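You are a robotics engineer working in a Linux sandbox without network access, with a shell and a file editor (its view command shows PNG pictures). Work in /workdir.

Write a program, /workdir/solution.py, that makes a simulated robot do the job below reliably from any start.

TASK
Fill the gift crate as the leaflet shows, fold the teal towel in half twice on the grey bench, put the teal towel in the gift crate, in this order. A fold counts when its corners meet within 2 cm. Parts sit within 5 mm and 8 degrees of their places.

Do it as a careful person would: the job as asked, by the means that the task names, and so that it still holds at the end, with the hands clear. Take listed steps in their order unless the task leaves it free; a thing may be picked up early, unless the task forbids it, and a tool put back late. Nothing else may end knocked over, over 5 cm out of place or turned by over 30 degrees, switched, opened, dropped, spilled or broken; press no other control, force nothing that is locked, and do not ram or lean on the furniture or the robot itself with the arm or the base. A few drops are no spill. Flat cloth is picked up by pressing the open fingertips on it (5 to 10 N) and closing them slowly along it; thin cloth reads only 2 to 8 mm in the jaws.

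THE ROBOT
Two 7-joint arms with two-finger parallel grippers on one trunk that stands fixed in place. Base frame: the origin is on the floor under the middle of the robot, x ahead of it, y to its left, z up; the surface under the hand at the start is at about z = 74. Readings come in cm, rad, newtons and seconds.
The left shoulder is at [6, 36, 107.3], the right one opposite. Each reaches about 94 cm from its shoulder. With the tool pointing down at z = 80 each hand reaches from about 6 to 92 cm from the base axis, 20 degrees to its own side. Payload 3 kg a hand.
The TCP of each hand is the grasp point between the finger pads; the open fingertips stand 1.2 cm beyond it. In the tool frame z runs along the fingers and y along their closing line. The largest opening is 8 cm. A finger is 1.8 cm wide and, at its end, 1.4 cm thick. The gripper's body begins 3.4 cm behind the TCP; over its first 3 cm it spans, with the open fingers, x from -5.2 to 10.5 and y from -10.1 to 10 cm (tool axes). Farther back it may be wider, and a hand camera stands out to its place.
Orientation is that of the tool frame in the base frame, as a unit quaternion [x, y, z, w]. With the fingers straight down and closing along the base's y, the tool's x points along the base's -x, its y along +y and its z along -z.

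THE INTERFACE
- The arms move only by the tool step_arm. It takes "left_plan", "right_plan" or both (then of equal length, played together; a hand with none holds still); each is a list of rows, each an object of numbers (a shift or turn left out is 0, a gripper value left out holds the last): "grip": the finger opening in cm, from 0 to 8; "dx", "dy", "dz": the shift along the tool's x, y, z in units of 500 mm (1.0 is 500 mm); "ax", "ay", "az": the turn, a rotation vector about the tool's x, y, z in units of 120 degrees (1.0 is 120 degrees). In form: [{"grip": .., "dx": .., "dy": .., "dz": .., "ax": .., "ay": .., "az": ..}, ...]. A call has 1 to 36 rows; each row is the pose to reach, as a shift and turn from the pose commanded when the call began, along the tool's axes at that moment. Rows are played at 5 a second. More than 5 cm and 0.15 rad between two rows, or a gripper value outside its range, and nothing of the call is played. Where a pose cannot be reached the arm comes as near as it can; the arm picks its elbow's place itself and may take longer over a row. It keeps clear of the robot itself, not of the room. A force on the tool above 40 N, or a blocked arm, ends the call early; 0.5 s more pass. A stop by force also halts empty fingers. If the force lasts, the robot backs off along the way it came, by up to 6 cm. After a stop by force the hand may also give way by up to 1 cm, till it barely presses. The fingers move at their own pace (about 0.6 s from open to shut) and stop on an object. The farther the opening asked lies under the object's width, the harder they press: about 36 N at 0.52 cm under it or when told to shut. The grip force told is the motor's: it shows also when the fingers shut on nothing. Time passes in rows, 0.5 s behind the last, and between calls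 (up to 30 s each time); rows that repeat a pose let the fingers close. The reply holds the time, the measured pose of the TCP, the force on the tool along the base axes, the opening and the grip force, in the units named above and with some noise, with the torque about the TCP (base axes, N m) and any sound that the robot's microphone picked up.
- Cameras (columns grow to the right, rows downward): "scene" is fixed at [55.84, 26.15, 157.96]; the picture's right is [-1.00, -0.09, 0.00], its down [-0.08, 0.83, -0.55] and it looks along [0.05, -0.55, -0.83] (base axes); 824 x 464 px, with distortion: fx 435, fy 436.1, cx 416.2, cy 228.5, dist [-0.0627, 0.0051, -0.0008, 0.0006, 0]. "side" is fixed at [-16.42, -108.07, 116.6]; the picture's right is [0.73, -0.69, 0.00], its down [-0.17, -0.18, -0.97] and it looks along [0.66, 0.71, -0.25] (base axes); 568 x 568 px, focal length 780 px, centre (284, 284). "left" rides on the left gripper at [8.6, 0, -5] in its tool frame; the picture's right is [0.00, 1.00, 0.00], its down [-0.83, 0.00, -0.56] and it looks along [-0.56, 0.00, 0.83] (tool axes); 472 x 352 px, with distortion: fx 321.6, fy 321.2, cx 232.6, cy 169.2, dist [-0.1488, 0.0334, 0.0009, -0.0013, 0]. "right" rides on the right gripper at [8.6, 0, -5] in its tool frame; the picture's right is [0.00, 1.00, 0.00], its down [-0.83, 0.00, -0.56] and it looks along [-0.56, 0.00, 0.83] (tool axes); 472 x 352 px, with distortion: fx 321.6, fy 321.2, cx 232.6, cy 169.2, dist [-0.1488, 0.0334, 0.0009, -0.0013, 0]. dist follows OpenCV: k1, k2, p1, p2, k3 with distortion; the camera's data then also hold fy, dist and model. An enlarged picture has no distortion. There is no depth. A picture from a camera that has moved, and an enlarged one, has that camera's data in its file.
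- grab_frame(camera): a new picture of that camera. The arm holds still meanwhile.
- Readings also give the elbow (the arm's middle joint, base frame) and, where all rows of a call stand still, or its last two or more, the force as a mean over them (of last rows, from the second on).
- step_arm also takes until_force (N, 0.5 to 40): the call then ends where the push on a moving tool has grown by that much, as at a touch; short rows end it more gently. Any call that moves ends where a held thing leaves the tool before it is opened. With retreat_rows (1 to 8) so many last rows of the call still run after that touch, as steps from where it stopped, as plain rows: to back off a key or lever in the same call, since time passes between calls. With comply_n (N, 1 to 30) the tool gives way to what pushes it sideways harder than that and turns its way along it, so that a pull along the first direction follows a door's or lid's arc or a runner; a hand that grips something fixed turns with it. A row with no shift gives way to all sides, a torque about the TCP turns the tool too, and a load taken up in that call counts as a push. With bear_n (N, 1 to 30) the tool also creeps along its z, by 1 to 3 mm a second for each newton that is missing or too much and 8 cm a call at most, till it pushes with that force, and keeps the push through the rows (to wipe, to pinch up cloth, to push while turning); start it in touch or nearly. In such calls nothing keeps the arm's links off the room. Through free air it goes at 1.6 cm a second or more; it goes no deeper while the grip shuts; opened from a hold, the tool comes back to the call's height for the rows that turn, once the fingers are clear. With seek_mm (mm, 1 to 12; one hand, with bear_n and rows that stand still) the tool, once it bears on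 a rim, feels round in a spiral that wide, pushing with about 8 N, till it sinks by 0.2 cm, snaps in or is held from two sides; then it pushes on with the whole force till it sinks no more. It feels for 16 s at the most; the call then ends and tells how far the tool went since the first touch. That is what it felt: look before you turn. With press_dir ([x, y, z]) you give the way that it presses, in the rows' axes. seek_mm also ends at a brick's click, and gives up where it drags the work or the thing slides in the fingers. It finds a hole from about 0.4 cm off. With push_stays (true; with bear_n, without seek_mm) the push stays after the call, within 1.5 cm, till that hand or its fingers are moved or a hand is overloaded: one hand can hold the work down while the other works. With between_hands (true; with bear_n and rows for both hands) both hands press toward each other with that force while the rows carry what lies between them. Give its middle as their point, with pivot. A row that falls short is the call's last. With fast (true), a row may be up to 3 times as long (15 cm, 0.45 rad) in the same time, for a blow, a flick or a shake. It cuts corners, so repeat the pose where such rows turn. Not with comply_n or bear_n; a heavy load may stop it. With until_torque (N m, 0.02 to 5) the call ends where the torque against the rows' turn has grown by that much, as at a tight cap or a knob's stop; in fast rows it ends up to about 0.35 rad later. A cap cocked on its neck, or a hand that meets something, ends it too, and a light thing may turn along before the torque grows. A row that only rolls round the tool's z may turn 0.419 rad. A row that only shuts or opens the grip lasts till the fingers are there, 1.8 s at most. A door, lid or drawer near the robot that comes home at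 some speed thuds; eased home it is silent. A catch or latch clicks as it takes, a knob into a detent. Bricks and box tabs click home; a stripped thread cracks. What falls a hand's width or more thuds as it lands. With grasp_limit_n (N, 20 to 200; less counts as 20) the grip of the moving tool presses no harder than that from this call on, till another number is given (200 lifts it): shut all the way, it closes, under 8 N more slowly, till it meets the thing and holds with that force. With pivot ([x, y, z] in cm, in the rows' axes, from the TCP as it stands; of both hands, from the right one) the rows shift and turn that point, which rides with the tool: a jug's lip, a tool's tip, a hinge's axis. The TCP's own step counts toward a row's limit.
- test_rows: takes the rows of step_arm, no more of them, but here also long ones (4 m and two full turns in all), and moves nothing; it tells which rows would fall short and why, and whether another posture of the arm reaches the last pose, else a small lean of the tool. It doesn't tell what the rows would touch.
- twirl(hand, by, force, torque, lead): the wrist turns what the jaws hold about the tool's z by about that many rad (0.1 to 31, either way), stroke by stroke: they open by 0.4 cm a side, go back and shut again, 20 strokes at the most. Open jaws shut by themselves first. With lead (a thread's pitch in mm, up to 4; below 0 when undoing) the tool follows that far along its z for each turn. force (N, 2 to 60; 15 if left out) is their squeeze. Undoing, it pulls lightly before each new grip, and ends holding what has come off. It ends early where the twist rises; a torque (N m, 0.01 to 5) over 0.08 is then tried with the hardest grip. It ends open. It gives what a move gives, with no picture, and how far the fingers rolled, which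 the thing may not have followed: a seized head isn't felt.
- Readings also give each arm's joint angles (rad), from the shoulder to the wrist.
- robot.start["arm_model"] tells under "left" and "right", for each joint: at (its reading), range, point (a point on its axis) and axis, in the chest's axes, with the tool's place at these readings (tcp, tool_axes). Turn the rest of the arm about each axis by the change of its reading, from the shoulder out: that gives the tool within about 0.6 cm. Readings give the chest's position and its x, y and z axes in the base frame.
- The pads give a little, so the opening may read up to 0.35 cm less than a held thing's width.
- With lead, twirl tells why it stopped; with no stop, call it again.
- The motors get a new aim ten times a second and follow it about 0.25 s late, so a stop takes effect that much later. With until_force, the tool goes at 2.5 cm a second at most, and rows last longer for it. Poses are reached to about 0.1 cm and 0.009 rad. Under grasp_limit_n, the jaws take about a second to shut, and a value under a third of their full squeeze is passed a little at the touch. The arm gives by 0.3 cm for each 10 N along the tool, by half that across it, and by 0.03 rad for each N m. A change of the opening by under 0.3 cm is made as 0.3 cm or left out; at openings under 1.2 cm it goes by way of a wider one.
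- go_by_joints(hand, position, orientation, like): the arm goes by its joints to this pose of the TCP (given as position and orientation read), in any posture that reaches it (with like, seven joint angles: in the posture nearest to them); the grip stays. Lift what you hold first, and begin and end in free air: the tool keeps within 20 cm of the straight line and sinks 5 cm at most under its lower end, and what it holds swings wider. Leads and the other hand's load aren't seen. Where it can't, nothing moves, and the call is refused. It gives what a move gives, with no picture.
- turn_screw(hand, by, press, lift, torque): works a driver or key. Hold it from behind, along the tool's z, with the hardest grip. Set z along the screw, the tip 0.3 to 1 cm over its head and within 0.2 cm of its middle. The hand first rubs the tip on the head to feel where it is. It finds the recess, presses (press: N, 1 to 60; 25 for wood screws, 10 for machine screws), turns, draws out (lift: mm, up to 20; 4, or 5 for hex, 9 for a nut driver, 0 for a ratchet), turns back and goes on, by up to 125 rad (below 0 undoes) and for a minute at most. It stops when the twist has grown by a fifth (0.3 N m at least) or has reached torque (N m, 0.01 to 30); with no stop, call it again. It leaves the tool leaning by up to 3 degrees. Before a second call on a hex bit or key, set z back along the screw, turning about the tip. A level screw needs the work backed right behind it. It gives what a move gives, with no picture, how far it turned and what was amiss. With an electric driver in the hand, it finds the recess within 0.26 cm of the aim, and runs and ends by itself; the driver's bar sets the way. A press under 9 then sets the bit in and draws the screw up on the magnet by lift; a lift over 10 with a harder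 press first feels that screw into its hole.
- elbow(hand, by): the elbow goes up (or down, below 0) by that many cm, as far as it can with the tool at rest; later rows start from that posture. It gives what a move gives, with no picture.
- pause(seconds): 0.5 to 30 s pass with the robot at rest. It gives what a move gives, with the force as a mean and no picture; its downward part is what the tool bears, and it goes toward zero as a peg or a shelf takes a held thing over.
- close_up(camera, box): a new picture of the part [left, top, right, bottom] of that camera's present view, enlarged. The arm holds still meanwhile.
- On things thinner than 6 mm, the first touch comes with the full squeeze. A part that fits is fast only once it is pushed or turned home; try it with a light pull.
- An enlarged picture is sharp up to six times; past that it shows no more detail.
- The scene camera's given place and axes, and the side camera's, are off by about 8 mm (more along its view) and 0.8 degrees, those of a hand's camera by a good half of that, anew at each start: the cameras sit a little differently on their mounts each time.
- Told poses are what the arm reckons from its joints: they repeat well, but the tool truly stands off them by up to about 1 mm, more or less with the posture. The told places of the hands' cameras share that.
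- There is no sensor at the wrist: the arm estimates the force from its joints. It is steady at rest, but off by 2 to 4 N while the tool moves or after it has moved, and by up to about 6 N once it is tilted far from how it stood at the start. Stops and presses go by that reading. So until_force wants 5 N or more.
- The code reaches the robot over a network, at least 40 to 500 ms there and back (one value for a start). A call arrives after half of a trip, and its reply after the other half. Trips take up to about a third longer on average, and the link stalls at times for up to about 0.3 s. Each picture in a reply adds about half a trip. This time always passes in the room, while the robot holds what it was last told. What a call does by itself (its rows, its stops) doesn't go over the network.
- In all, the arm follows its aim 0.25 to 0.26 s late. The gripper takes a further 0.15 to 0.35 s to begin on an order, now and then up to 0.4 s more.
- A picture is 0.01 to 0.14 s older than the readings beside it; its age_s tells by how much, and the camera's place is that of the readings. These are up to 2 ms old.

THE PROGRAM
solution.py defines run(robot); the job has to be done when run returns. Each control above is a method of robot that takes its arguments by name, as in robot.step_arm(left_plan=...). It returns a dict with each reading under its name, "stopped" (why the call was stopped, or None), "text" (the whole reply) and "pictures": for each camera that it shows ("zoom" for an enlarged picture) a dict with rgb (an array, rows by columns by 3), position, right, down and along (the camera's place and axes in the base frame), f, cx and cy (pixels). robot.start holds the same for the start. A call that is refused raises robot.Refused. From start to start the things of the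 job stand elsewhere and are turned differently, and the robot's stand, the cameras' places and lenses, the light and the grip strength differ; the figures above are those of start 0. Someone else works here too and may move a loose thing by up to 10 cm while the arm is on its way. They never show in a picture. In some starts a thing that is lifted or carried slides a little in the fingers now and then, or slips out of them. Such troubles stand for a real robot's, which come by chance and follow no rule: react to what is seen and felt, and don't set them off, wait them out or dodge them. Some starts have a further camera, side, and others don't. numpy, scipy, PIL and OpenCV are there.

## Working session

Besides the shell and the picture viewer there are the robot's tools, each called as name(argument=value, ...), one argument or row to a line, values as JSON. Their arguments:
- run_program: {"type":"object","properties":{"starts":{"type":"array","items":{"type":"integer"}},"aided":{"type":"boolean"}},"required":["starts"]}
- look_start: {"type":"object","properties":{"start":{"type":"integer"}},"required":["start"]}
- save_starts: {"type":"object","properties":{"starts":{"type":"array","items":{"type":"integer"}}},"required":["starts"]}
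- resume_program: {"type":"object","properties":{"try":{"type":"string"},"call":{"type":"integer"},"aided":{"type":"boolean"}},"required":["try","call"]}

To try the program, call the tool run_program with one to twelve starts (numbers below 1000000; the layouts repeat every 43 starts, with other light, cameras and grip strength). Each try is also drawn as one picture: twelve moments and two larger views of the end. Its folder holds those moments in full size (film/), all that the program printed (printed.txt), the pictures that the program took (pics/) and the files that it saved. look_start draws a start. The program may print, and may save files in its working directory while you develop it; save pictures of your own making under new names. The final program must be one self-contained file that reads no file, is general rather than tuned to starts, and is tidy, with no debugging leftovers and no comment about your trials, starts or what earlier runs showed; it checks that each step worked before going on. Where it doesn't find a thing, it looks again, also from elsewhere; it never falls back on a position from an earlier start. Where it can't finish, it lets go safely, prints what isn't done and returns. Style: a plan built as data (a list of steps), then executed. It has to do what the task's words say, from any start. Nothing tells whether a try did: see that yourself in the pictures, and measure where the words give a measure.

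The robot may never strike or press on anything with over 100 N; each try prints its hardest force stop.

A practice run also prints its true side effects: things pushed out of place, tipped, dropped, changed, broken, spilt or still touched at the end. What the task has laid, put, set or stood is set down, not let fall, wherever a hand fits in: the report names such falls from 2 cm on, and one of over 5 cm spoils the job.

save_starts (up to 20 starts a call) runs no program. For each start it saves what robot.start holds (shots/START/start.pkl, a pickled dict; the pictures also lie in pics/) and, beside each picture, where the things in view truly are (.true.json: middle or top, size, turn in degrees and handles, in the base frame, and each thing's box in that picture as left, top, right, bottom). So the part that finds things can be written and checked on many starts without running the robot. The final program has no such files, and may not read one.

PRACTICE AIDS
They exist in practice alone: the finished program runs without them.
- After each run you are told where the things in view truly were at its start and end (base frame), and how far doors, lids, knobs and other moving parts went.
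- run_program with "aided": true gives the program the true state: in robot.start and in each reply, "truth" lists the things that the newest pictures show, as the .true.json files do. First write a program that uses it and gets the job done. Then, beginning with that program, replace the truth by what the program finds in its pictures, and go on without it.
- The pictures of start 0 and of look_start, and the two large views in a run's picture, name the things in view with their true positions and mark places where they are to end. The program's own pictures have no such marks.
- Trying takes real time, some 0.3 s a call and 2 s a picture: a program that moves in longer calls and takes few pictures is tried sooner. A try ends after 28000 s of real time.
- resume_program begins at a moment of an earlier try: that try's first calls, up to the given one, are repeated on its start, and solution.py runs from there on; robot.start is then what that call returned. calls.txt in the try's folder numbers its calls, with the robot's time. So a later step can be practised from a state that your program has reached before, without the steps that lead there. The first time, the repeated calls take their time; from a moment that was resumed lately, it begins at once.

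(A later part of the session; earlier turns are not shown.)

```bash
cd /workdir && wc -l src/*.py dev/*.py && cat dev/towel.py && cat dev/only.py && cat dev/hook.py && cat build.sh
```

```text
   302 src/a_core.py
   383 src/b_sight.py
   211 src/c_arms.py
   266 src/d_world.py
   385 src/e_pack.py
   144 src/f_cloth.py
   236 src/g_nip.py
   227 src/h_towel.py
   201 src/i_fold.py
    31 src/z_run.py
    60 dev/aid1.py
    12 dev/drop.py
    24 dev/e1.py
    13 dev/e10.py
    28 dev/e11.py
    11 dev/e12.py
    28 dev/e13.py
    31 dev/e14.py
    16 dev/e15.py
    16 dev/e16.py
    20 dev/e17.py
    19 dev/e18.py
    13 dev/e2.py
    18 dev/e3.py
    21 dev/e4.py
     9 dev/e5.py
    20 dev/e6.py
     6 dev/e7.py
    12 dev/e8.py
    16 dev/e9.py
    64 dev/hook.py
     6 dev/l1.py
    30 dev/l_mid.py
    37 dev/l_ridge2.py
    16 dev/l_stow.py
    41 dev/lab.py
     1 dev/only.py
    18 dev/probe.py
     8 dev/state.py
     7 dev/t1.py
    86 dev/towel.py
     6 dev/vary.py
   136 dev/x0.py
    28 dev/x1.py
    25 dev/x2.py
  3288 total

# ---- towel hooks
def tw():
    t=TRUTH.get('teal towel')
    return (np.array(t['own_corners']),t['lies_open'],t['top_z']) if t else (np.zeros((4,3)),0,0)
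def _see(r,w,layers=1,floor=0.):
    o=r[0]; C,op,top=tw(); LOG[-1].update(outline=o.points,layers=layers)
    say('see L%d'%layers,'area %.0f'%o.area,o.sides,'gap %.1f'%max(np.linalg.norm(o.points-c,axis=1).min() for c in o.corners),'open',op,'top',top,'LOG',len(LOG)-1)
_wrap(None,'see_towel',_see)
ID={}
def REC(tag,*x): say('R',tag,*np.round(np.concatenate([np.ravel(v) for v in x]),2))
def axes(w,n,c):
    u=max((outward(c,k) for k in range(4)),key=lambda o:o@w.open_sides[n]); v=-normal_of(u); return np.c_[u,v*(np.sign(v@w.open_sides[1]) if n==2 else 1)]
def zooms(w,o,floor):
    A=axes(w,2,o.corners); c=max(o.corners,key=lambda p:p@A.sum(1)); t=lifted(c-.7*A.sum(1),floor+1.2); a=w.arms
    h=LOG[-1]['cam']; keep=dict(L=ID['L'],A=A,corners=o.corners,floor=floor)
    for name,d,el in (('top',A.sum(1),88),('diag',A.sum(1),62),('low',A.sum(1),35 if not floor else 52)):
        ray=np.r_[-unit(d)*np.cos(np.radians(el)),-np.sin(np.radians(el))]; best=None
        for yaw in range(0,360,15):
            for pitch in range(-54,55,6):
                for roll in range(-30,31,10):
                    R=tool_axes(yaw,pitch,roll); l=ray@R
                    off=np.degrees(np.arccos(l@unit([-.6,0,.8])))
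                    if off<12:
                        F=pose(t-ray*26-R@LENS,R); sp=float(spare_reach(h,F)); cost=off/12+(pitch/40)**2+(roll/25)**2+abs(twist(h,F)-WRIST_MIDDLE[h])/200
                        if sp>1.5 and F[2,3]>86 and (best is None or cost<best[0]): best=cost,F
        if best is None: say('no zoom',name); continue
        a.travel(h,best[1],8); v=w.look(h); p=v.project(t[None])[0]; r=np.array([59,44])*1.25
        z=a.call('close_up',camera=h,box=[float(x) for x in np.clip(np.r_[p-r,p+r],0,[472,352,472,352])])['pictures']['zoom']; LOG[-1].update(zoom=z,name=name,**keep)
def _sheet(r,w,layers,floor=0.):
    C,op,top=tw()
    if not TRUTH or layers==1 or 'top' not in ID: return
    if layers==2:
        A=axes(w,1,r.corners); A[:,1]*=np.sign(A[:,1]@w.skew); S=np.argsort(-C[:,:2]@A[:,1]); P=[sorted(p,key=lambda k:k in ID['top']) for p in (S[:2],S[2:])]
        REC('F1',*[(C[p[1],:2]-C[p[0],:2])@A for p in P],[C[p[1],2]-74 for p in P]); return
    S=C[ID['L']]; REC('CR' if floor else 'F2',np.linalg.norm((C[:,None]-C)[...,:2],axis=2).max(),(S[1:,:2]-S[0,:2])@axes(w,2,r.corners),S[:,2]-74-floor); zooms(w,r,floor)
_wrap(None,'see_sheet',_sheet)
_wrap(None,'pinch',lambda r,a,n,l,c=0:say('pinch',[(h,a.width(h),round(float(a.pose(h)[2,3]),2),int(p.roll),int(p.pitch),int(twist(h,p.pose()))) for h,p in n.items()]))
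_wrap(None,'stretch',lambda r,a,n:say('stretch %.1f'%length(n['left'].tip-n['right'].tip),r and round(r,1)))
def _ch(r,w,rl,o,layers=1,tested=True):
    if not tested: return
    if not r: say('no option'); return
    d=r.details; n=r.strokes
    say('chose %.1f'%r.cost,tuple(d) if isinstance(d,Lay) else 'shove' if isinstance(d,Motion) else 'floor 0.6' if d is None and layers==4 else ('far %.0f'%bearing(d[1]) if np.ndim(d[1]) else 'floor %.1f'%d[1]) if isinstance(d,tuple) else d,[(h[0],s[0].side,int(s[-1].roll),int(s[-1].pitch),int(r.stops[h][-1].out)) for h,s in n.items()],
        'drag %.0f'%length(d[0].mean(0)-LOG[-1]['outline'].mean(0)-d[1]*7.4) if isinstance(d,tuple) and not isinstance(d,(Lay,Motion)) and np.ndim(d[1]) else '')
    LOG[-1].update(pins=[s[0].tip for s in n.values()])
_wrap(None,'choose',_ch)
_wrap(None,'shove',lambda r,w,o:say('  SHOVED %.0f/%.0f'%(r,o.details.turn),o.details.goal-o.details.pivot))
_wrap(Arms,'unwind',lambda r,a,h:a.is_wound(h) and say('  still wound',h),False)
_wrap(None,'sight_edge',lambda r,v,s,e,l:say('  unseen edge LOG',len(LOG)) if r is None else say('sight',[round(float(r[h]@heading(s[h].out)),2) for h in s]))
_wrap(None,'sight_drift',lambda r,v,c,f,l:say('drift %.2f'%(r@-normal_of(f))),False)
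def snap(tag,a,nips):
    h=list(nips)[0]; CTX['w'].look(h); C=tw()[0][ID['L']]; n=ID['n'][h]
    REC(tag,(C[:,:2]-n.tip[:2])@ID['A'],C[2:,2]-74,a.width(h))
_pin=pinch
def pinch(a,nips,layers,*k):
    if TRUTH and 'fold_towel' in CTX['tag']:
        C=tw()[0]; d=np.min([np.linalg.norm(C-n.tip,axis=1) for n in nips.values()],0); near=np.argsort(d)
        if layers==1: ID['top']=list(near[:2])
        else:
            f=lambda p:sorted(p,key=lambda k:k in ID['top']); ID['L']=f(near[2:])+f(near[:2])[::-1]; n,=nips.values(); u=-heading(n.yaw+90*n.side)
            ID['A']=np.c_[u,normal_of(u)*np.sign(normal_of(u)@CTX['w'].open_sides[1])]; ID['n']=nips; snap('s0',a,nips)
    r=_pin(a,nips,layers,*k)
    if TRUTH and 'fold_towel' in CTX['tag'] and layers==2: snap('s1',a,nips)
    return r
_sd=sight_drift
def sight_drift(v,c,f,layers):
    if TRUTH and layers==2: snap('s2',CTX['w'].arms,ID['n'])
    return _sd(v,c,f,layers)
_rel=release
def release(a,nips,opening=SWEEP):
    two=TRUTH and 'fold_towel' in CTX['tag'] and len(nips)==1
    if two: snap('s3',a,nips)
    _rel(a,nips,opening)
    if two: snap('s4',a,nips)
_wrap(None,'fold_towel')
PLAN=[s._replace(action=fold_towel) if 'fold' in s.goal.split() else s for s in PLAN]
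_wrap(None,'put_down',lambda r,w,h:say('  PUT DOWN'))
_wrap(None,'hover',lambda r,w,n:r or say('  no hover'))
_wrap(None,'hang_and_lay',lambda r,*a:say('  hung'))
_wrap(None,'carry',lambda r,a,s,*k:r or say('  carry failed',[a.width(h) for h in s]))
def vary(w): pass
def _prep(w):
    vary(w)
    prepare_bench(w); s=invert(w.front)@w.site; say('site',s[:2,3],'%.0f'%yaw_of(s),'front',w.front[:2,3],'%.1f'%yaw_of(w.front),[c.calibrated for c in w.cameras.values()])
PLAN=[s._replace(action=_prep) if s.action is prepare_bench else s for s in PLAN]
PLAN=[s for s in PLAN if s.action not in (pack,check_packing)]; FRESH_STARTS=1


# ---- dev hook
import pickle,time,traceback
np.set_printoptions(suppress=True,precision=2,linewidth=170)
NAMES={'gift card':'gift card','hand cream jar':'hand cream jar','lotion bottle':'small lotion bottle','body wash bottle':'small body wash bottle','shampoo bottle':'small shampoo bottle','nail brush carton':'nail brush carton','scent roller':'scent roller','lip balm':'lip balm','soap carton':'guest soap carton','gift crate':'gift crate','holder':'toiletries holder'}
TR=[];QL=[];LOG=[];TRUTH={};CTX={'t':0,'n':0,'tag':[]}
def say(*a): TR.append('%d|%.0f '%(CTX['n'],CTX['t'])+' '.join(str(x) for x in a))
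def _wrap(owner,name,after=None,tag=True):
    g=globals(); old=getattr(owner,name) if owner else g[name]
    def new(*a,**k):
        if tag: CTX['tag'].append(name)
        try: r=old(*a,**k)
        finally:
            if tag: CTX['tag'].pop()
        if after: after(r,*a,**k)
        return r
    if owner: setattr(owner,name,new)
    else: g[name]=new
def _call(r,s,control,**k):
    CTX['n']+=1; CTX['t']=r.get('time',CTX['t'])
    for t in r.get('truth') or []:
        if 'top' not in t: TRUTH[t['name']]=t
    if r.get('stopped') and 'as much' not in r['stopped']: say('  STOP',CTX['tag'][-1:],r['stopped'][:110],*[(r[h+'_position'],r[h+'_elbow'],r[h+'_wrist_force']) for h in HANDS if h+'_plan' in k and 'seek_mm' not in k and 'left the' not in r['stopped']])
    if control=='elbow': say('  elbow',k['hand'])
    for h in HANDS:
        q=r.get(h+'_joint angles')
        if q: QL.append((CTX['n'],CTX['tag'][-1:],control,h,q,r[h+'_elbow'],s.pose(h)))
        if q and abs(q[2]-CTX.get(h,0))>.2 and max(abs(q[2]),abs(CTX.get(h,0)))>.65: CTX[h]=q[2]; say('  q3',h,'%.1f'%q[2],CTX['tag'][-1:],control[:2],'ey%.0f'%r[h+'_elbow'][1],'tw%.0f'%twist(h,s.pose(h)))
    if 'out of reach' in r.get('text','') and control!='elbow': say('  SHORT',CTX['tag'][-1:])
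    if 'seek_mm' in k: say('  SEEK',(r['stopped'] or '')[:80])
_wrap(Arms,'call',_call,False)
def _look(v,w,h): CTX['w']=w; LOG.append(dict(cam=h,tag='/'.join(CTX['tag']),pic=v.picture,T=dict(TRUTH),tool=v.tool,w=w.arms.width(h),t=CTX['t'],n=CTX['n'],mount=v.camera.mount.copy(),poses={b.name:b.pose.copy() for b in w.bodies()}))
_wrap(World,'look',_look,False)
def err(b):
    t=TRUTH.get(NAMES[b.name])
    return 'err %s tilt %.0f/%.0f'%(b.middle-t['centre'],tilt_of(b.pose),t['tilt']) if t and b.pose is not None else 'tilt %.0f'%tilt_of(b.pose) if b.pose is not None else None
def _plan(mv,w,rl,p,held=None,may=True):
    if mv.hold is not None:
        f=lambda F:'tw%d l%d'%(twist(w.packer,F@mv.hold),np.degrees(np.arccos(min(1,-(F@mv.hold)[2,2]))))
        say(p.name[:9],'c%.1f w%.1f'%(mv.cost,mv.width),mv.hold[:3,3]-UP*p.height,f(mv.start),f(mv.goal),('direct' if mv.direct else 'REST')+' REPLAN'*bool(held),'dz%.1f'%(mv.goal[2,3]-w.seat(p)[2,3]))
_wrap(None,'plan_move',_plan)
_wrap(World,'locate',lambda r,w,p:say('  LOCATED',p.name[:9],'crate xy',apply(invert(w.crate.pose),p.middle),'axis',p.pose[:3,2]@w.crate.pose[:3,:3],err(p),'packed'*(p.name in w.packed),'LOG',len(LOG)))
_wrap(World,'relocate_crate',lambda r,w,h:say('  RELOCATED crate'))
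_wrap(World,'confirm',lambda r,w,p,v:r or say('  unconfirmed',CTX['tag'][-1:],p.name[:9],err(p),'LOG',len(LOG)),False)
_wrap(World,'take_stock',lambda r,w:say('stock',w.packer,'worst',max((length(b.middle[:2]-TRUTH[NAMES[b.name]]['centre'][:2]),b.name) for b in w.bodies()) if TRUTH else ''))
_wrap(None,'measure_hold',lambda r,w,p,h,v:(length((r-h)[:3,3])>.4 or abs(r-h)[:3,:3].max()>.04) and say('  hold changed',(r-h)[:3,3],'%.0f deg'%(abs(r-h)[:3,:3].max()*57),err(p)))
_wrap(None,'bring',lambda r,w,rl,p,mv,h:r or say('  LOST',p.name[:9],w.arms.width(w.packer)))
_wrap(None,'pick_up',lambda r,w,p,mv:r is None and say('  not picked'))
_cr=Arms.can_reach
def can_reach(s,goals):
    r=_cr(s,goals)
    if not r: say('  cannot',s.robot.test_rows(**{h+'_plan':s.rows(s.pose(h),p) for h,p in s.paths(goals,shift=40.,turn=1.2).items()})['text'][:130].replace('\n',' '))
    return r
Arms.can_reach=can_reach
#EXTRA
_run=run
def run(robot):
    for t in robot.start.get('truth') or []:
        if 'top' not in t: TRUTH[t['name']]=t
    try: _run(robot)
    except Exception: say(traceback.format_exc()); print(traceback.format_exc()[-300:])
    finally:
        say('end'); open('trace.txt','w').write('\n'.join(TR)+'\n'); pickle.dump(LOG,open('log.pkl','wb')); pickle.dump(QL,open('q.pkl','wb'))
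#!/bin/bash
cd /workdir; cat src/*.py "$@" > solution.py; python -m pyflakes solution.py 2>/dev/null | head; python -c "import solution"
```

```bash
cd /workdir && cat src/f_cloth.py src/g_nip.py
```

```text
# ---------------------------------------------------------------- seeing the towel

SIDE, LAYER = 29.7, 0.5                     # the towel's edge and thickness
OUTLINE_STEP = 0.25
# layers: the least and the most for the towel's two sides, and how much of that rectangle it fills
SHAPES = {1: ((28.9, 29.0), (31.0, 31.2), 0.938), 2: ((13.0, 29.0), (15.7, 32.3), 0.88), 4: ((13.0, 13.5), (16.2, 17.2), 0.85)}


def normal_of(along):
    """The direction to the right of this one: outward on an outline that runs anticlockwise."""
    return np.array([along[1], -along[0]])


def lifted(xy, height):
    return np.array([xy[0], xy[1], BENCH_Z + height])


def is_teal(view, rgb):
    red, blue = np.moveaxis((tint_of(rgb) - view.camera.grey)[..., :2], -1, 0)
    return (red < -0.28) & (blue > -0.12) & (blue < np.minimum(0.3, -0.6 * red))


def largest_contour(mask):
    contours = cv2.findContours(mask.astype(np.uint8), cv2.RETR_EXTERNAL, cv2.CHAIN_APPROX_NONE)[0]
    return max(contours, key=cv2.contourArea)[:, 0] if contours else np.zeros((0, 2))


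def is_plain(view, points):
    """Which points are in the picture and not behind the fingers."""
    rays = unit(points.reshape(-1, 3) - view.position)
    return view.holds(view.project(points)) & (view.cast([], rays)[2] < 0).reshape(points.shape[:-1])


class Outline:
    """The towel seen from above: evenly spaced points that run anticlockwise, and the rectangle round them."""

    def __init__(self, view, pixels, floor, layers):
        shadows = [view.on_level(pixels, BENCH_Z + floor + z) for z in (0.1, layers * LAYER)]
        self.whole = is_plain(view, shadows[0]).all()
        origin, cell = np.median(shadows[0][:, :2], axis=0) - 40, 0.08
        masks = [cv2.fillPoly(np.zeros((1000, 1000), np.uint8),
                              [np.round(np.clip((shadow[:, :2] - origin) / cell, 0, 999)).astype(np.int32)], 1)
                 for shadow in shadows]
        points = (largest_contour(masks[0] & masks[1]) * cell + origin).astype(np.float32)
        self.area = cv2.contourArea(points)
        points = cv2.approxPolyDP(points, 0.1, True)[:, 0]
        points = points[::1 if cv2.contourArea(points, True) > 0 else -1]
        ring = np.vstack([points, points[:1]]).astype(float)
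        run = np.r_[0, np.cumsum(np.linalg.norm(np.diff(ring, axis=0), axis=1))]
        self.points = np.column_stack([np.interp(np.arange(0, run[-1], OUTLINE_STEP), run, c) for c in ring.T])
        corners = cv2.boxPoints(cv2.minAreaRect(points))
        self.corners = corners[::1 if cv2.contourArea(corners, True) > 0 else -1].astype(float)
        self.middle = self.corners.mean(0)
        self.sides = np.sort(np.linalg.norm(self.corners[1:3] - self.corners[:2], axis=1))

    def is_neat(self, layers):
        """Whether the towel is the rectangle that it makes in so many layers."""
        (short, long), (least, most, fill) = self.sides, SHAPES[layers]
        gap = max(np.linalg.norm(self.points - corner, axis=1).min() for corner in self.corners)
        return (least < self.sides).all() and (self.sides < most).all() and self.area > fill * short * long and gap < 2.2

    def tips(self):
        """The outline's pointed places, with their angles."""
        arm = round(3.5 / OUTLINE_STEP)
        before, after = self.points - np.roll(self.points, arm, 0), np.roll(self.points, -arm, 0) - self.points
        turn = wrap(np.degrees(np.arctan2(*after.T[::-1]) - np.arctan2(*before.T[::-1])))
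        peak = turn >= np.max([np.roll(turn, k) for k in range(-arm, arm + 1)], axis=0)
        return [(self.points[k], 180 - turn[k]) for k in np.flatnonzero(peak & (turn > 25))]

    def pin(self, point, out, flap):
        """Where a fingertip is set to take the edge that lies outward from the point."""
        way = self.points - point
        abreast = np.abs(way @ normal_of(out)) < 0.7
        return point + out * (max(way[abreast] @ out, default=0.0) - flap)


def outline_in(view, floor, layers):
    pixels = largest_contour(cv2.morphologyEx(is_teal(view, view.rgb).astype(np.uint8), cv2.MORPH_OPEN, np.ones((3, 3))))
    if len(pixels) < 60 or cv2.contourArea(pixels) < 900:
        return None
    return Outline(view, pixels, floor, layers)


def see_towel(world, layers=1, floor=0.0):
    """Looks for the towel where it was last, then elsewhere, until one picture shows all of it."""
    elsewhere = [apply(world.bench(), (x, y, 0))[:2] for x, y in ((0, 30), (0, 0), (8, 46), (0, -24))]
    for spot in [world.towel_spot] * (world.towel_spot is not None) + elsewhere:
        hand = min(HANDS, key=lambda hand: length(spot - SHOULDER[hand][:2]) - 8 * (hand == "left"))
        world.park(other(hand))
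        for distance in (34, 48, 54, 60)[layers < 4:]:
            target = lifted(spot - distance / 20 * heading(azimuth(hand, spot)), 0)
            world.arms.travel(hand, viewpoint(hand, target, distance, 0, -30), 8)
            view = world.look(hand)
            outline = outline_in(view, floor, layers)
            if outline is None:
                break
            spot = world.towel_spot = outline.middle
            if outline.whole:
                return outline, view
    raise Failed("the towel was not found")


def edge_shift(views, start, end, out, layers, floor):
    """How far outside the line from start to end the towel's edge is seen, or None."""
    steps, shifts = np.arange(-3.0, 3.0, 0.05), []
    for view, point in product(views, np.linspace(start, end, 9)):
        height = 0.1 if out @ (view.position[:2] - point) > 0 else layers * LAYER
        line = lifted(point, floor + height) + np.outer(steps, np.append(out, 0))
        votes = np.where(is_teal(view, view.colours_at(view.project(line)[None])[0]), 1, -1) * is_plain(view, line)
        k = np.cumsum(votes).argmax() + 1
        if votes[max(k - 12, 0):k].sum() >= 10 and votes[k:k + 12].sum() <= -10:
            shifts.append(steps[k] - 0.025)
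    return float(np.median(shifts)) if len(shifts) > 2 else None


def seen_corner(view, corners, k, layers, floor=0.0):
    """Where the view shows the rectangle's corner with this number, or None."""
    corner = corners[k % 4]
    ways = [unit(corners[(k + step) % 4] - corner) for step in (1, -1)]
    for _ in range(2):
        shifts = [edge_shift([view], corner + along, corner + 4.5 * along, -inward, layers, floor)
                  for along, inward in (ways, ways[::-1])]
        if None in shifts:
            return None
        corner = corner - shifts[0] * ways[1] - shifts[1] * ways[0]
    return corner


def find_front(world, views):
    """A frame on the bench's front edge, abreast of the crate, whose x points to the back."""
    lines = np.array([world.bench() @ standing((x, 0), 0, turn)
                      for x, turn in product(np.arange(-26, -17.5, 0.3), np.arange(-8, 8.1, 0.8))])
    points = apply_each(lines, np.array([(x, y, 0) for x in (-0.5, 0.5) for y in np.arange(-30, 56, 2.0)]))
    scores = 0.0
    for view in views:
        level = np.log(view.colours_at(view.project(points)) + 8).reshape(len(lines), 2, -1, 3)
        rays = unit(points.reshape(-1, 3) - view.position)
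        bare = view.holds(view.project(points)) & (view.cast(world.bodies(), rays)[2] < 0).reshape(len(lines), -1)
        step = np.abs(level[:, 0] - level[:, 1]).mean(-1) * bare.reshape(len(lines), 2, -1).all(1)
        scores = scores + np.clip(step, 0, 0.15).sum(1)
    clear = scores.max() > 2 * np.median(scores) + 1
    return lines[scores.argmax()] if clear else world.bench() @ pose((-18.5, 0, 0))


# ---------------------------------------------------------------- holding cloth

# By the number of layers: how much of the edge stands up between the fingers, how much lower the
# sweeping finger goes than the resting one, and the least that the fingers read with all layers between them.
FLAP = {1: 2.8, 2: 3.7, 4: 4.5}
DIP = {1: 0.2, 2: 0.64, 4: 1.3}
THINNEST_HOLD = {1: 0.12, 2: 0.5, 4: 0.75}
SCOOP_ROLL = {1: 7.5, 2: 11.0, 4: 18.0}     # the most that the hand rolls for it
SWEEP = 6.0                                 # the opening before a pinch
FINGER = 1.4
PRESS = 9.0
HOVER = 8.0

# How the hand may lean: its least, best and most roll about the held edge, the most pitch, and the cost of leaning.
Leeway = namedtuple("Leeway", "rolls pitch price")
TAKE, SET, LAND = Leeway((0, 0, 6), 30, 1.0), Leeway((-24, 0, 6), 30, 0.6), Leeway((-24, 24, 24), 30, 0.35)
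PUSH, SWING, AIR = Leeway((0, 0, 0), 30, 0.3), Leeway((-36, 0, 36), 36, 0.15), Leeway((-54, 0, 54), 48, 0.1)
# A place of the resting fingertip; out is the bearing to the other finger, sense -1 swaps the two.
Stop = namedtuple("Stop", "tip out leeway sense", defaults=[1])
# A way to do a step: each hand's stops, what else belongs to it, and the nips once they are planned.
Option = namedtuple("Option", "cost stops details strokes", defaults=[None, None])
LEANS = np.array(list(product(range(-54, 55, 6), range(-48, 49, 6))))


class Nip(namedtuple("Nip", "tip yaw side roll pitch")):
    """A hand whose one fingertip rests while the other, at side along the tool's y, moves."""

    def pose(self, opening=0.0, roll=0.0, lift=0.0):
        axes = tool_axes(self.yaw, self.pitch, -self.side * (self.roll + roll))
        lift += 0.9 * abs(np.sin(np.radians(self.pitch))) - FINGER * min(0.0, np.sin(np.radians(self.roll + roll)))
        return pose(self.tip + UP * lift - axes @ (0, -self.side * opening / 2, TIP), axes)

    def moved(self, shift):
        return self._replace(tip=self.tip + np.r_[shift, 0.0][:3])

    def scoop(self, layers, ease=0.0):
        """The moving finger sweeps along the bench, under the edge, to the resting one."""
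        path = []
        for opening in np.linspace(SWEEP, 0, 13):
            roll = min(np.degrees((DIP[layers] - ease) / (opening + FINGER)), SCOOP_ROLL[layers])
            path.append((self.pose(max(opening, 0.3 * layers), roll), opening))
        return path

    def withdrawn(self, opening):
        """The pose with the moving finger so far off and no lower than when it was shut."""
        return self.pose(opening, max(self.roll, 0) * (min((0.5 + FINGER) / (opening + FINGER), 1) - 1))


@lru_cache(None)
def lean_frames(side, opening=0.0, scoop=0.0):
    return np.array([Nip(np.zeros(3), 0, side, roll + scoop, pitch).withdrawn(opening) for roll, pitch in LEANS])


def leanings(hand, stop, camera_side, layers, pitches):
    """The easiest nips that the arm can make at the stop: their costs, the nips and the tool poses."""
    side = camera_side * stop.sense
    yaw, (roll, pitch), leeway = stop.out - 90 * side, LEANS.T, stop.leeway
    place = standing(stop.tip, stop.tip[2], yaw)
    tools = place @ lean_frames(side)
    spare, (least, best, most) = spare_reach(hand, tools), leeway.rolls
    if leeway not in (SWING, AIR):
        opened, shut = place @ lean_frames(side, SWEEP), place @ lean_frames(side, 0.0, SCOOP_ROLL[layers] * (leeway is TAKE))
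        spare = np.min([spare, *spare_reach(hand, np.array([opened, pose(UP * HOVER) @ opened, shut]))], axis=0)
    costs = leeway.price * (((roll - best) / 14) ** 2 + (pitch / 20) ** 2) + np.maximum(2.5 - spare, 0) / 2
    costs += 0.3 * ((twist(hand, tools) - WRIST_MIDDLE[hand]) / WRIST_RANGE) ** 4
    usable = (spare > 0.7) & (roll >= least) & (roll <= most) & (np.abs(pitch) <= leeway.pitch) & np.isin(pitch, pitches)
    order = sorted(np.flatnonzero(usable), key=costs.__getitem__)[:40]
    return costs[order], [Nip(stop.tip, yaw, side, *LEANS[k]) for k in order], tools[order]


def easiest_nips(relief, stops, camera_sides, layers, pitches):
    """The cost and a nip for each hand at its stop, such that the hands keep clear of things and of each other."""
    @lru_cache(None)
    def crowding(number, k):
        nip, leeway = nips[number][k], list(stops.values())[number].leeway
        ends = nip.scoop(layers)[::12] if leeway is TAKE else [(nip.withdrawn(gap), gap) for gap in (0.0, FLAP[layers])]
        play = [(*way * heading(nip.yaw), 0.6 * (leeway is TAKE)) for way in ((-1.5, 1.5) if leeway is LAND else (0,))]
        costs = [relief.crowding(np.array([shifted(frame, shift) for shift in play]), gap).max() for frame, gap in ends]
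        return max(sum(costs) - 0.8, 0) / 2

    costs, nips, tools = zip(*(leanings(hand, stop, side, layers, pitches)
                               for (hand, stop), side in zip(stops.items(), camera_sides)))
    costs = sum(np.ix_(*costs))
    if len(stops) == 2 and costs.size:
        gaps = arm_gaps(dict(zip(stops, tools)))
        costs = costs + np.where(gaps > 2, np.maximum(7 - gaps, 0) * 0.7, np.inf)
    for index in np.argsort(costs, axis=None)[:40 * len(stops) ** 2]:
        chosen = np.unravel_index(index, costs.shape)
        cost = costs[chosen] + (sum(crowding(*pair) for pair in enumerate(chosen)) if relief else 0)
        if np.isfinite(cost):
            return cost, {hand: options[k] for hand, options, k in zip(stops, nips, chosen)}
    return np.inf, None


def plan_strokes(relief, stops, layers=1, camera_sides=None):
    """The cost and each hand's nips for its stops, with the cameras on the better sides.

    A hand that holds several layers keeps its pitch, since twisting the held edge shifts them on each other.
    """
    best = np.inf, None
    for pitches, sides in product(sorted(range(-24, 25, 6), key=abs) if layers > 1 else [LEANS[:, 1]],
                                  [camera_sides] if camera_sides else product((1, -1), repeat=len(stops))):
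        cost, strokes = 0.0, {hand: [] for hand in stops}
        for k in range(len(next(iter(stops.values())))):
            price, nips = easiest_nips(relief, at_stop(stops, k), sides, layers, pitches)
            cost += price
            if cost >= best[0] or any(k and abs(twist(hand, nip.pose()) - twist(hand, strokes[hand][-1].pose())) > 170
                                      for hand, nip in nips.items()):
                break
            for hand, nip in nips.items():
                strokes[hand].append(nip)
        else:
            best = cost, strokes
    return best


def at_stop(strokes, k):
    return {hand: nips[k] for hand, nips in strokes.items()}


def approach(nips):
    """The poses by which the open hands come above the nips; two hands do their turning well apart."""
    goals = {}
    for hand, nip in nips.items():
        above, back = nip.pose(SWEEP, lift=HOVER), (SHOULDER[hand] - nip.tip) * (1, 1, 0)
        aside = unit(back) * np.clip(length(back) - 66, 0, 10) + (0, 7 * SIGN[hand] * (len(nips) - 1), 0)
        goals[hand] = [at_height(shifted(above, aside), SAFE_Z + 3), above]
    return goals


def can_follow(world, strokes, layers):
    """Asks the robot whether its arms can do the strokes, with some room to spare between two hands."""
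    goals, middle = approach(at_stop(strokes, 0)), np.mean([nips[0].tip for nips in strokes.values()], axis=0)
    for hand, nips in strokes.items():
        goals[hand] += [frame for frame, _ in nips[0].moved(0.6 * unit(middle - nips[0].tip)).scoop(layers)[::12]]
        goals[hand] += [*(nip.pose() for nip in nips[1:]), nips[-1].withdrawn(SWEEP)]
    count = max(map(len, goals.values()))
    return world.arms.can_reach({hand: goals.get(hand, [world.parking(hand)] * count) for hand in HANDS})


def choose(world, relief, options, layers=1, tested=True):
    """The cheapest of the options that the arms can follow, with its strokes and its whole cost, or None."""
    def crossing(hand, stops):
        room = min(SIGN[hand] * (stop.tip - world.parking(other(hand))[:3, 3])[1] for stop in stops)
        return max(16 - room, 0) / 4

    options = [option._replace(cost=option.cost + crossing(*next(iter(option.stops.items()))))
               if len(option.stops) == 1 else option for option in options]
    waiting, planned, tests = sorted(options, key=lambda option: option.cost), [], 0
    while (waiting or planned) and tests < 6:
        planned.sort(key=lambda option: option.cost)
        if waiting and not (planned and planned[0].cost <= waiting[0].cost):
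            option = waiting.pop(0)
            cost, strokes = plan_strokes(relief, option.stops, layers)
            planned += [option._replace(cost=option.cost + cost, strokes=strokes)] * bool(strokes)
            continue
        option, tests = planned.pop(0), tests + 1
        if not tested or can_follow(world, option.strokes, layers):
            return option
    return None


def hover(world, nips):
    """Brings the open hands above the nips; returns whether they got there."""
    for hand in HANDS:
        if hand not in nips:
            world.park(hand)
    return not world.arms.play(world.arms.paths(approach(nips), SWEEP))


def come_down(arms, starts, clearance):
    """Lowers the open fingertips onto the cloth, which may lie so much higher than at the poses."""
    for lift, options in ((clearance + 2, {}), (clearance, dict(shift=0.7))):
        above = {hand: [shifted(start, UP * lift)] for hand, start in starts.items()}
        if arms.play(arms.paths(above, SWEEP, **options), until_force=12):
            break
    arms.play({hand: [(start, SWEEP)] * round(4 + 3 * clearance) for hand, start in starts.items()}, starts, bear_n=PRESS)


def pinch(arms, nips, layers, clearance=0.3):
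    """Presses the fingertips on the cloth and closes them; where one catches on the bench, once more with less dip."""
    for ease in (0.0, 0.15):
        paths = {hand: nip.scoop(layers, ease) for hand, nip in nips.items()}
        starts = {hand: path[0][0] for hand, path in paths.items()}
        come_down(arms, starts, clearance)
        if not arms.play({hand: path + path[-1:] * 3 for hand, path in paths.items()}, starts, bear_n=PRESS):
            return holding(arms, nips) and min(arms.width(hand) for hand in nips) > THINNEST_HOLD[layers]
    return False


def holding(arms, hands):
    return all(0.12 < arms.width(hand) < 3 for hand in hands)


def carry(arms, strokes, shift=2.5):
    """Takes the held cloth through the nips; returns whether it came along."""
    for nips in zip(*strokes.values()):
        for hand in strokes:
            arms.raise_elbow(hand)
        if arms.play(arms.paths({hand: [nip.pose()] for hand, nip in zip(strokes, nips)}, shift=shift)):
            return False
    return holding(arms, strokes)


def release(arms, nips, opening=SWEEP):
    """Moves one finger of each hand away so that the edge sinks flat, and lifts the hands."""
    gaps = (*np.linspace(1.2, opening, 8), opening)
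    paths = {hand: [(nip.withdrawn(gap), gap) for gap in gaps] for hand, nip in nips.items()}
    lead = arms.paths({hand: [path[0][0]] for hand, path in paths.items()}, 1.2)
    arms.play({hand: lead[hand][:-1] + path for hand, path in paths.items()})
    arms.play(arms.paths({hand: [shifted(path[-1][0], UP * HOVER)] for hand, path in paths.items()}, shift=1.6))
    part_hands(arms, nips)


def part_hands(arms, hands):
    """Takes two hands that have worked side by side away from each other."""
    if len(hands) == 2:
        away = unit((arms.pose("left") - arms.pose("right"))[:3, 3] * (1, 1, 0))
        arms.play(arms.paths({hand: [shifted(arms.pose(hand), 2 * UP + away * (3 if hand == "left" else -9))]
                              for hand in hands}))


def put_down(world, hands):
    """Lowers whatever the hands still hold over the free bench, and lets go."""
    arms = world.arms
    for hand in hands:
        arms.raise_elbow(hand)
    way = world.site[:2, 3] - np.mean([arms.pose(hand)[:2, 3] for hand in hands], axis=0)
    if any(holding(arms, [hand]) and arms.pose(hand)[2, 3] > BENCH_Z + 6 for hand in hands):
        arms.play(arms.paths({hand: [shifted(arms.pose(hand), np.append(way, 0))] for hand in hands}))
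        arms.play(arms.paths({hand: [at_height(arms.pose(hand), min(arms.pose(hand)[2, 3], BENCH_Z + 6))] for hand in hands}),
                  until_force=12)
        world.towel_spot = world.site[:2, 3]
    arms.play({hand: [(arms.pose(hand), SWEEP)] for hand in hands})
    arms.play(arms.paths({hand: [shifted(arms.pose(hand), UP * HOVER)] for hand in hands}))
    part_hands(arms, hands)
```

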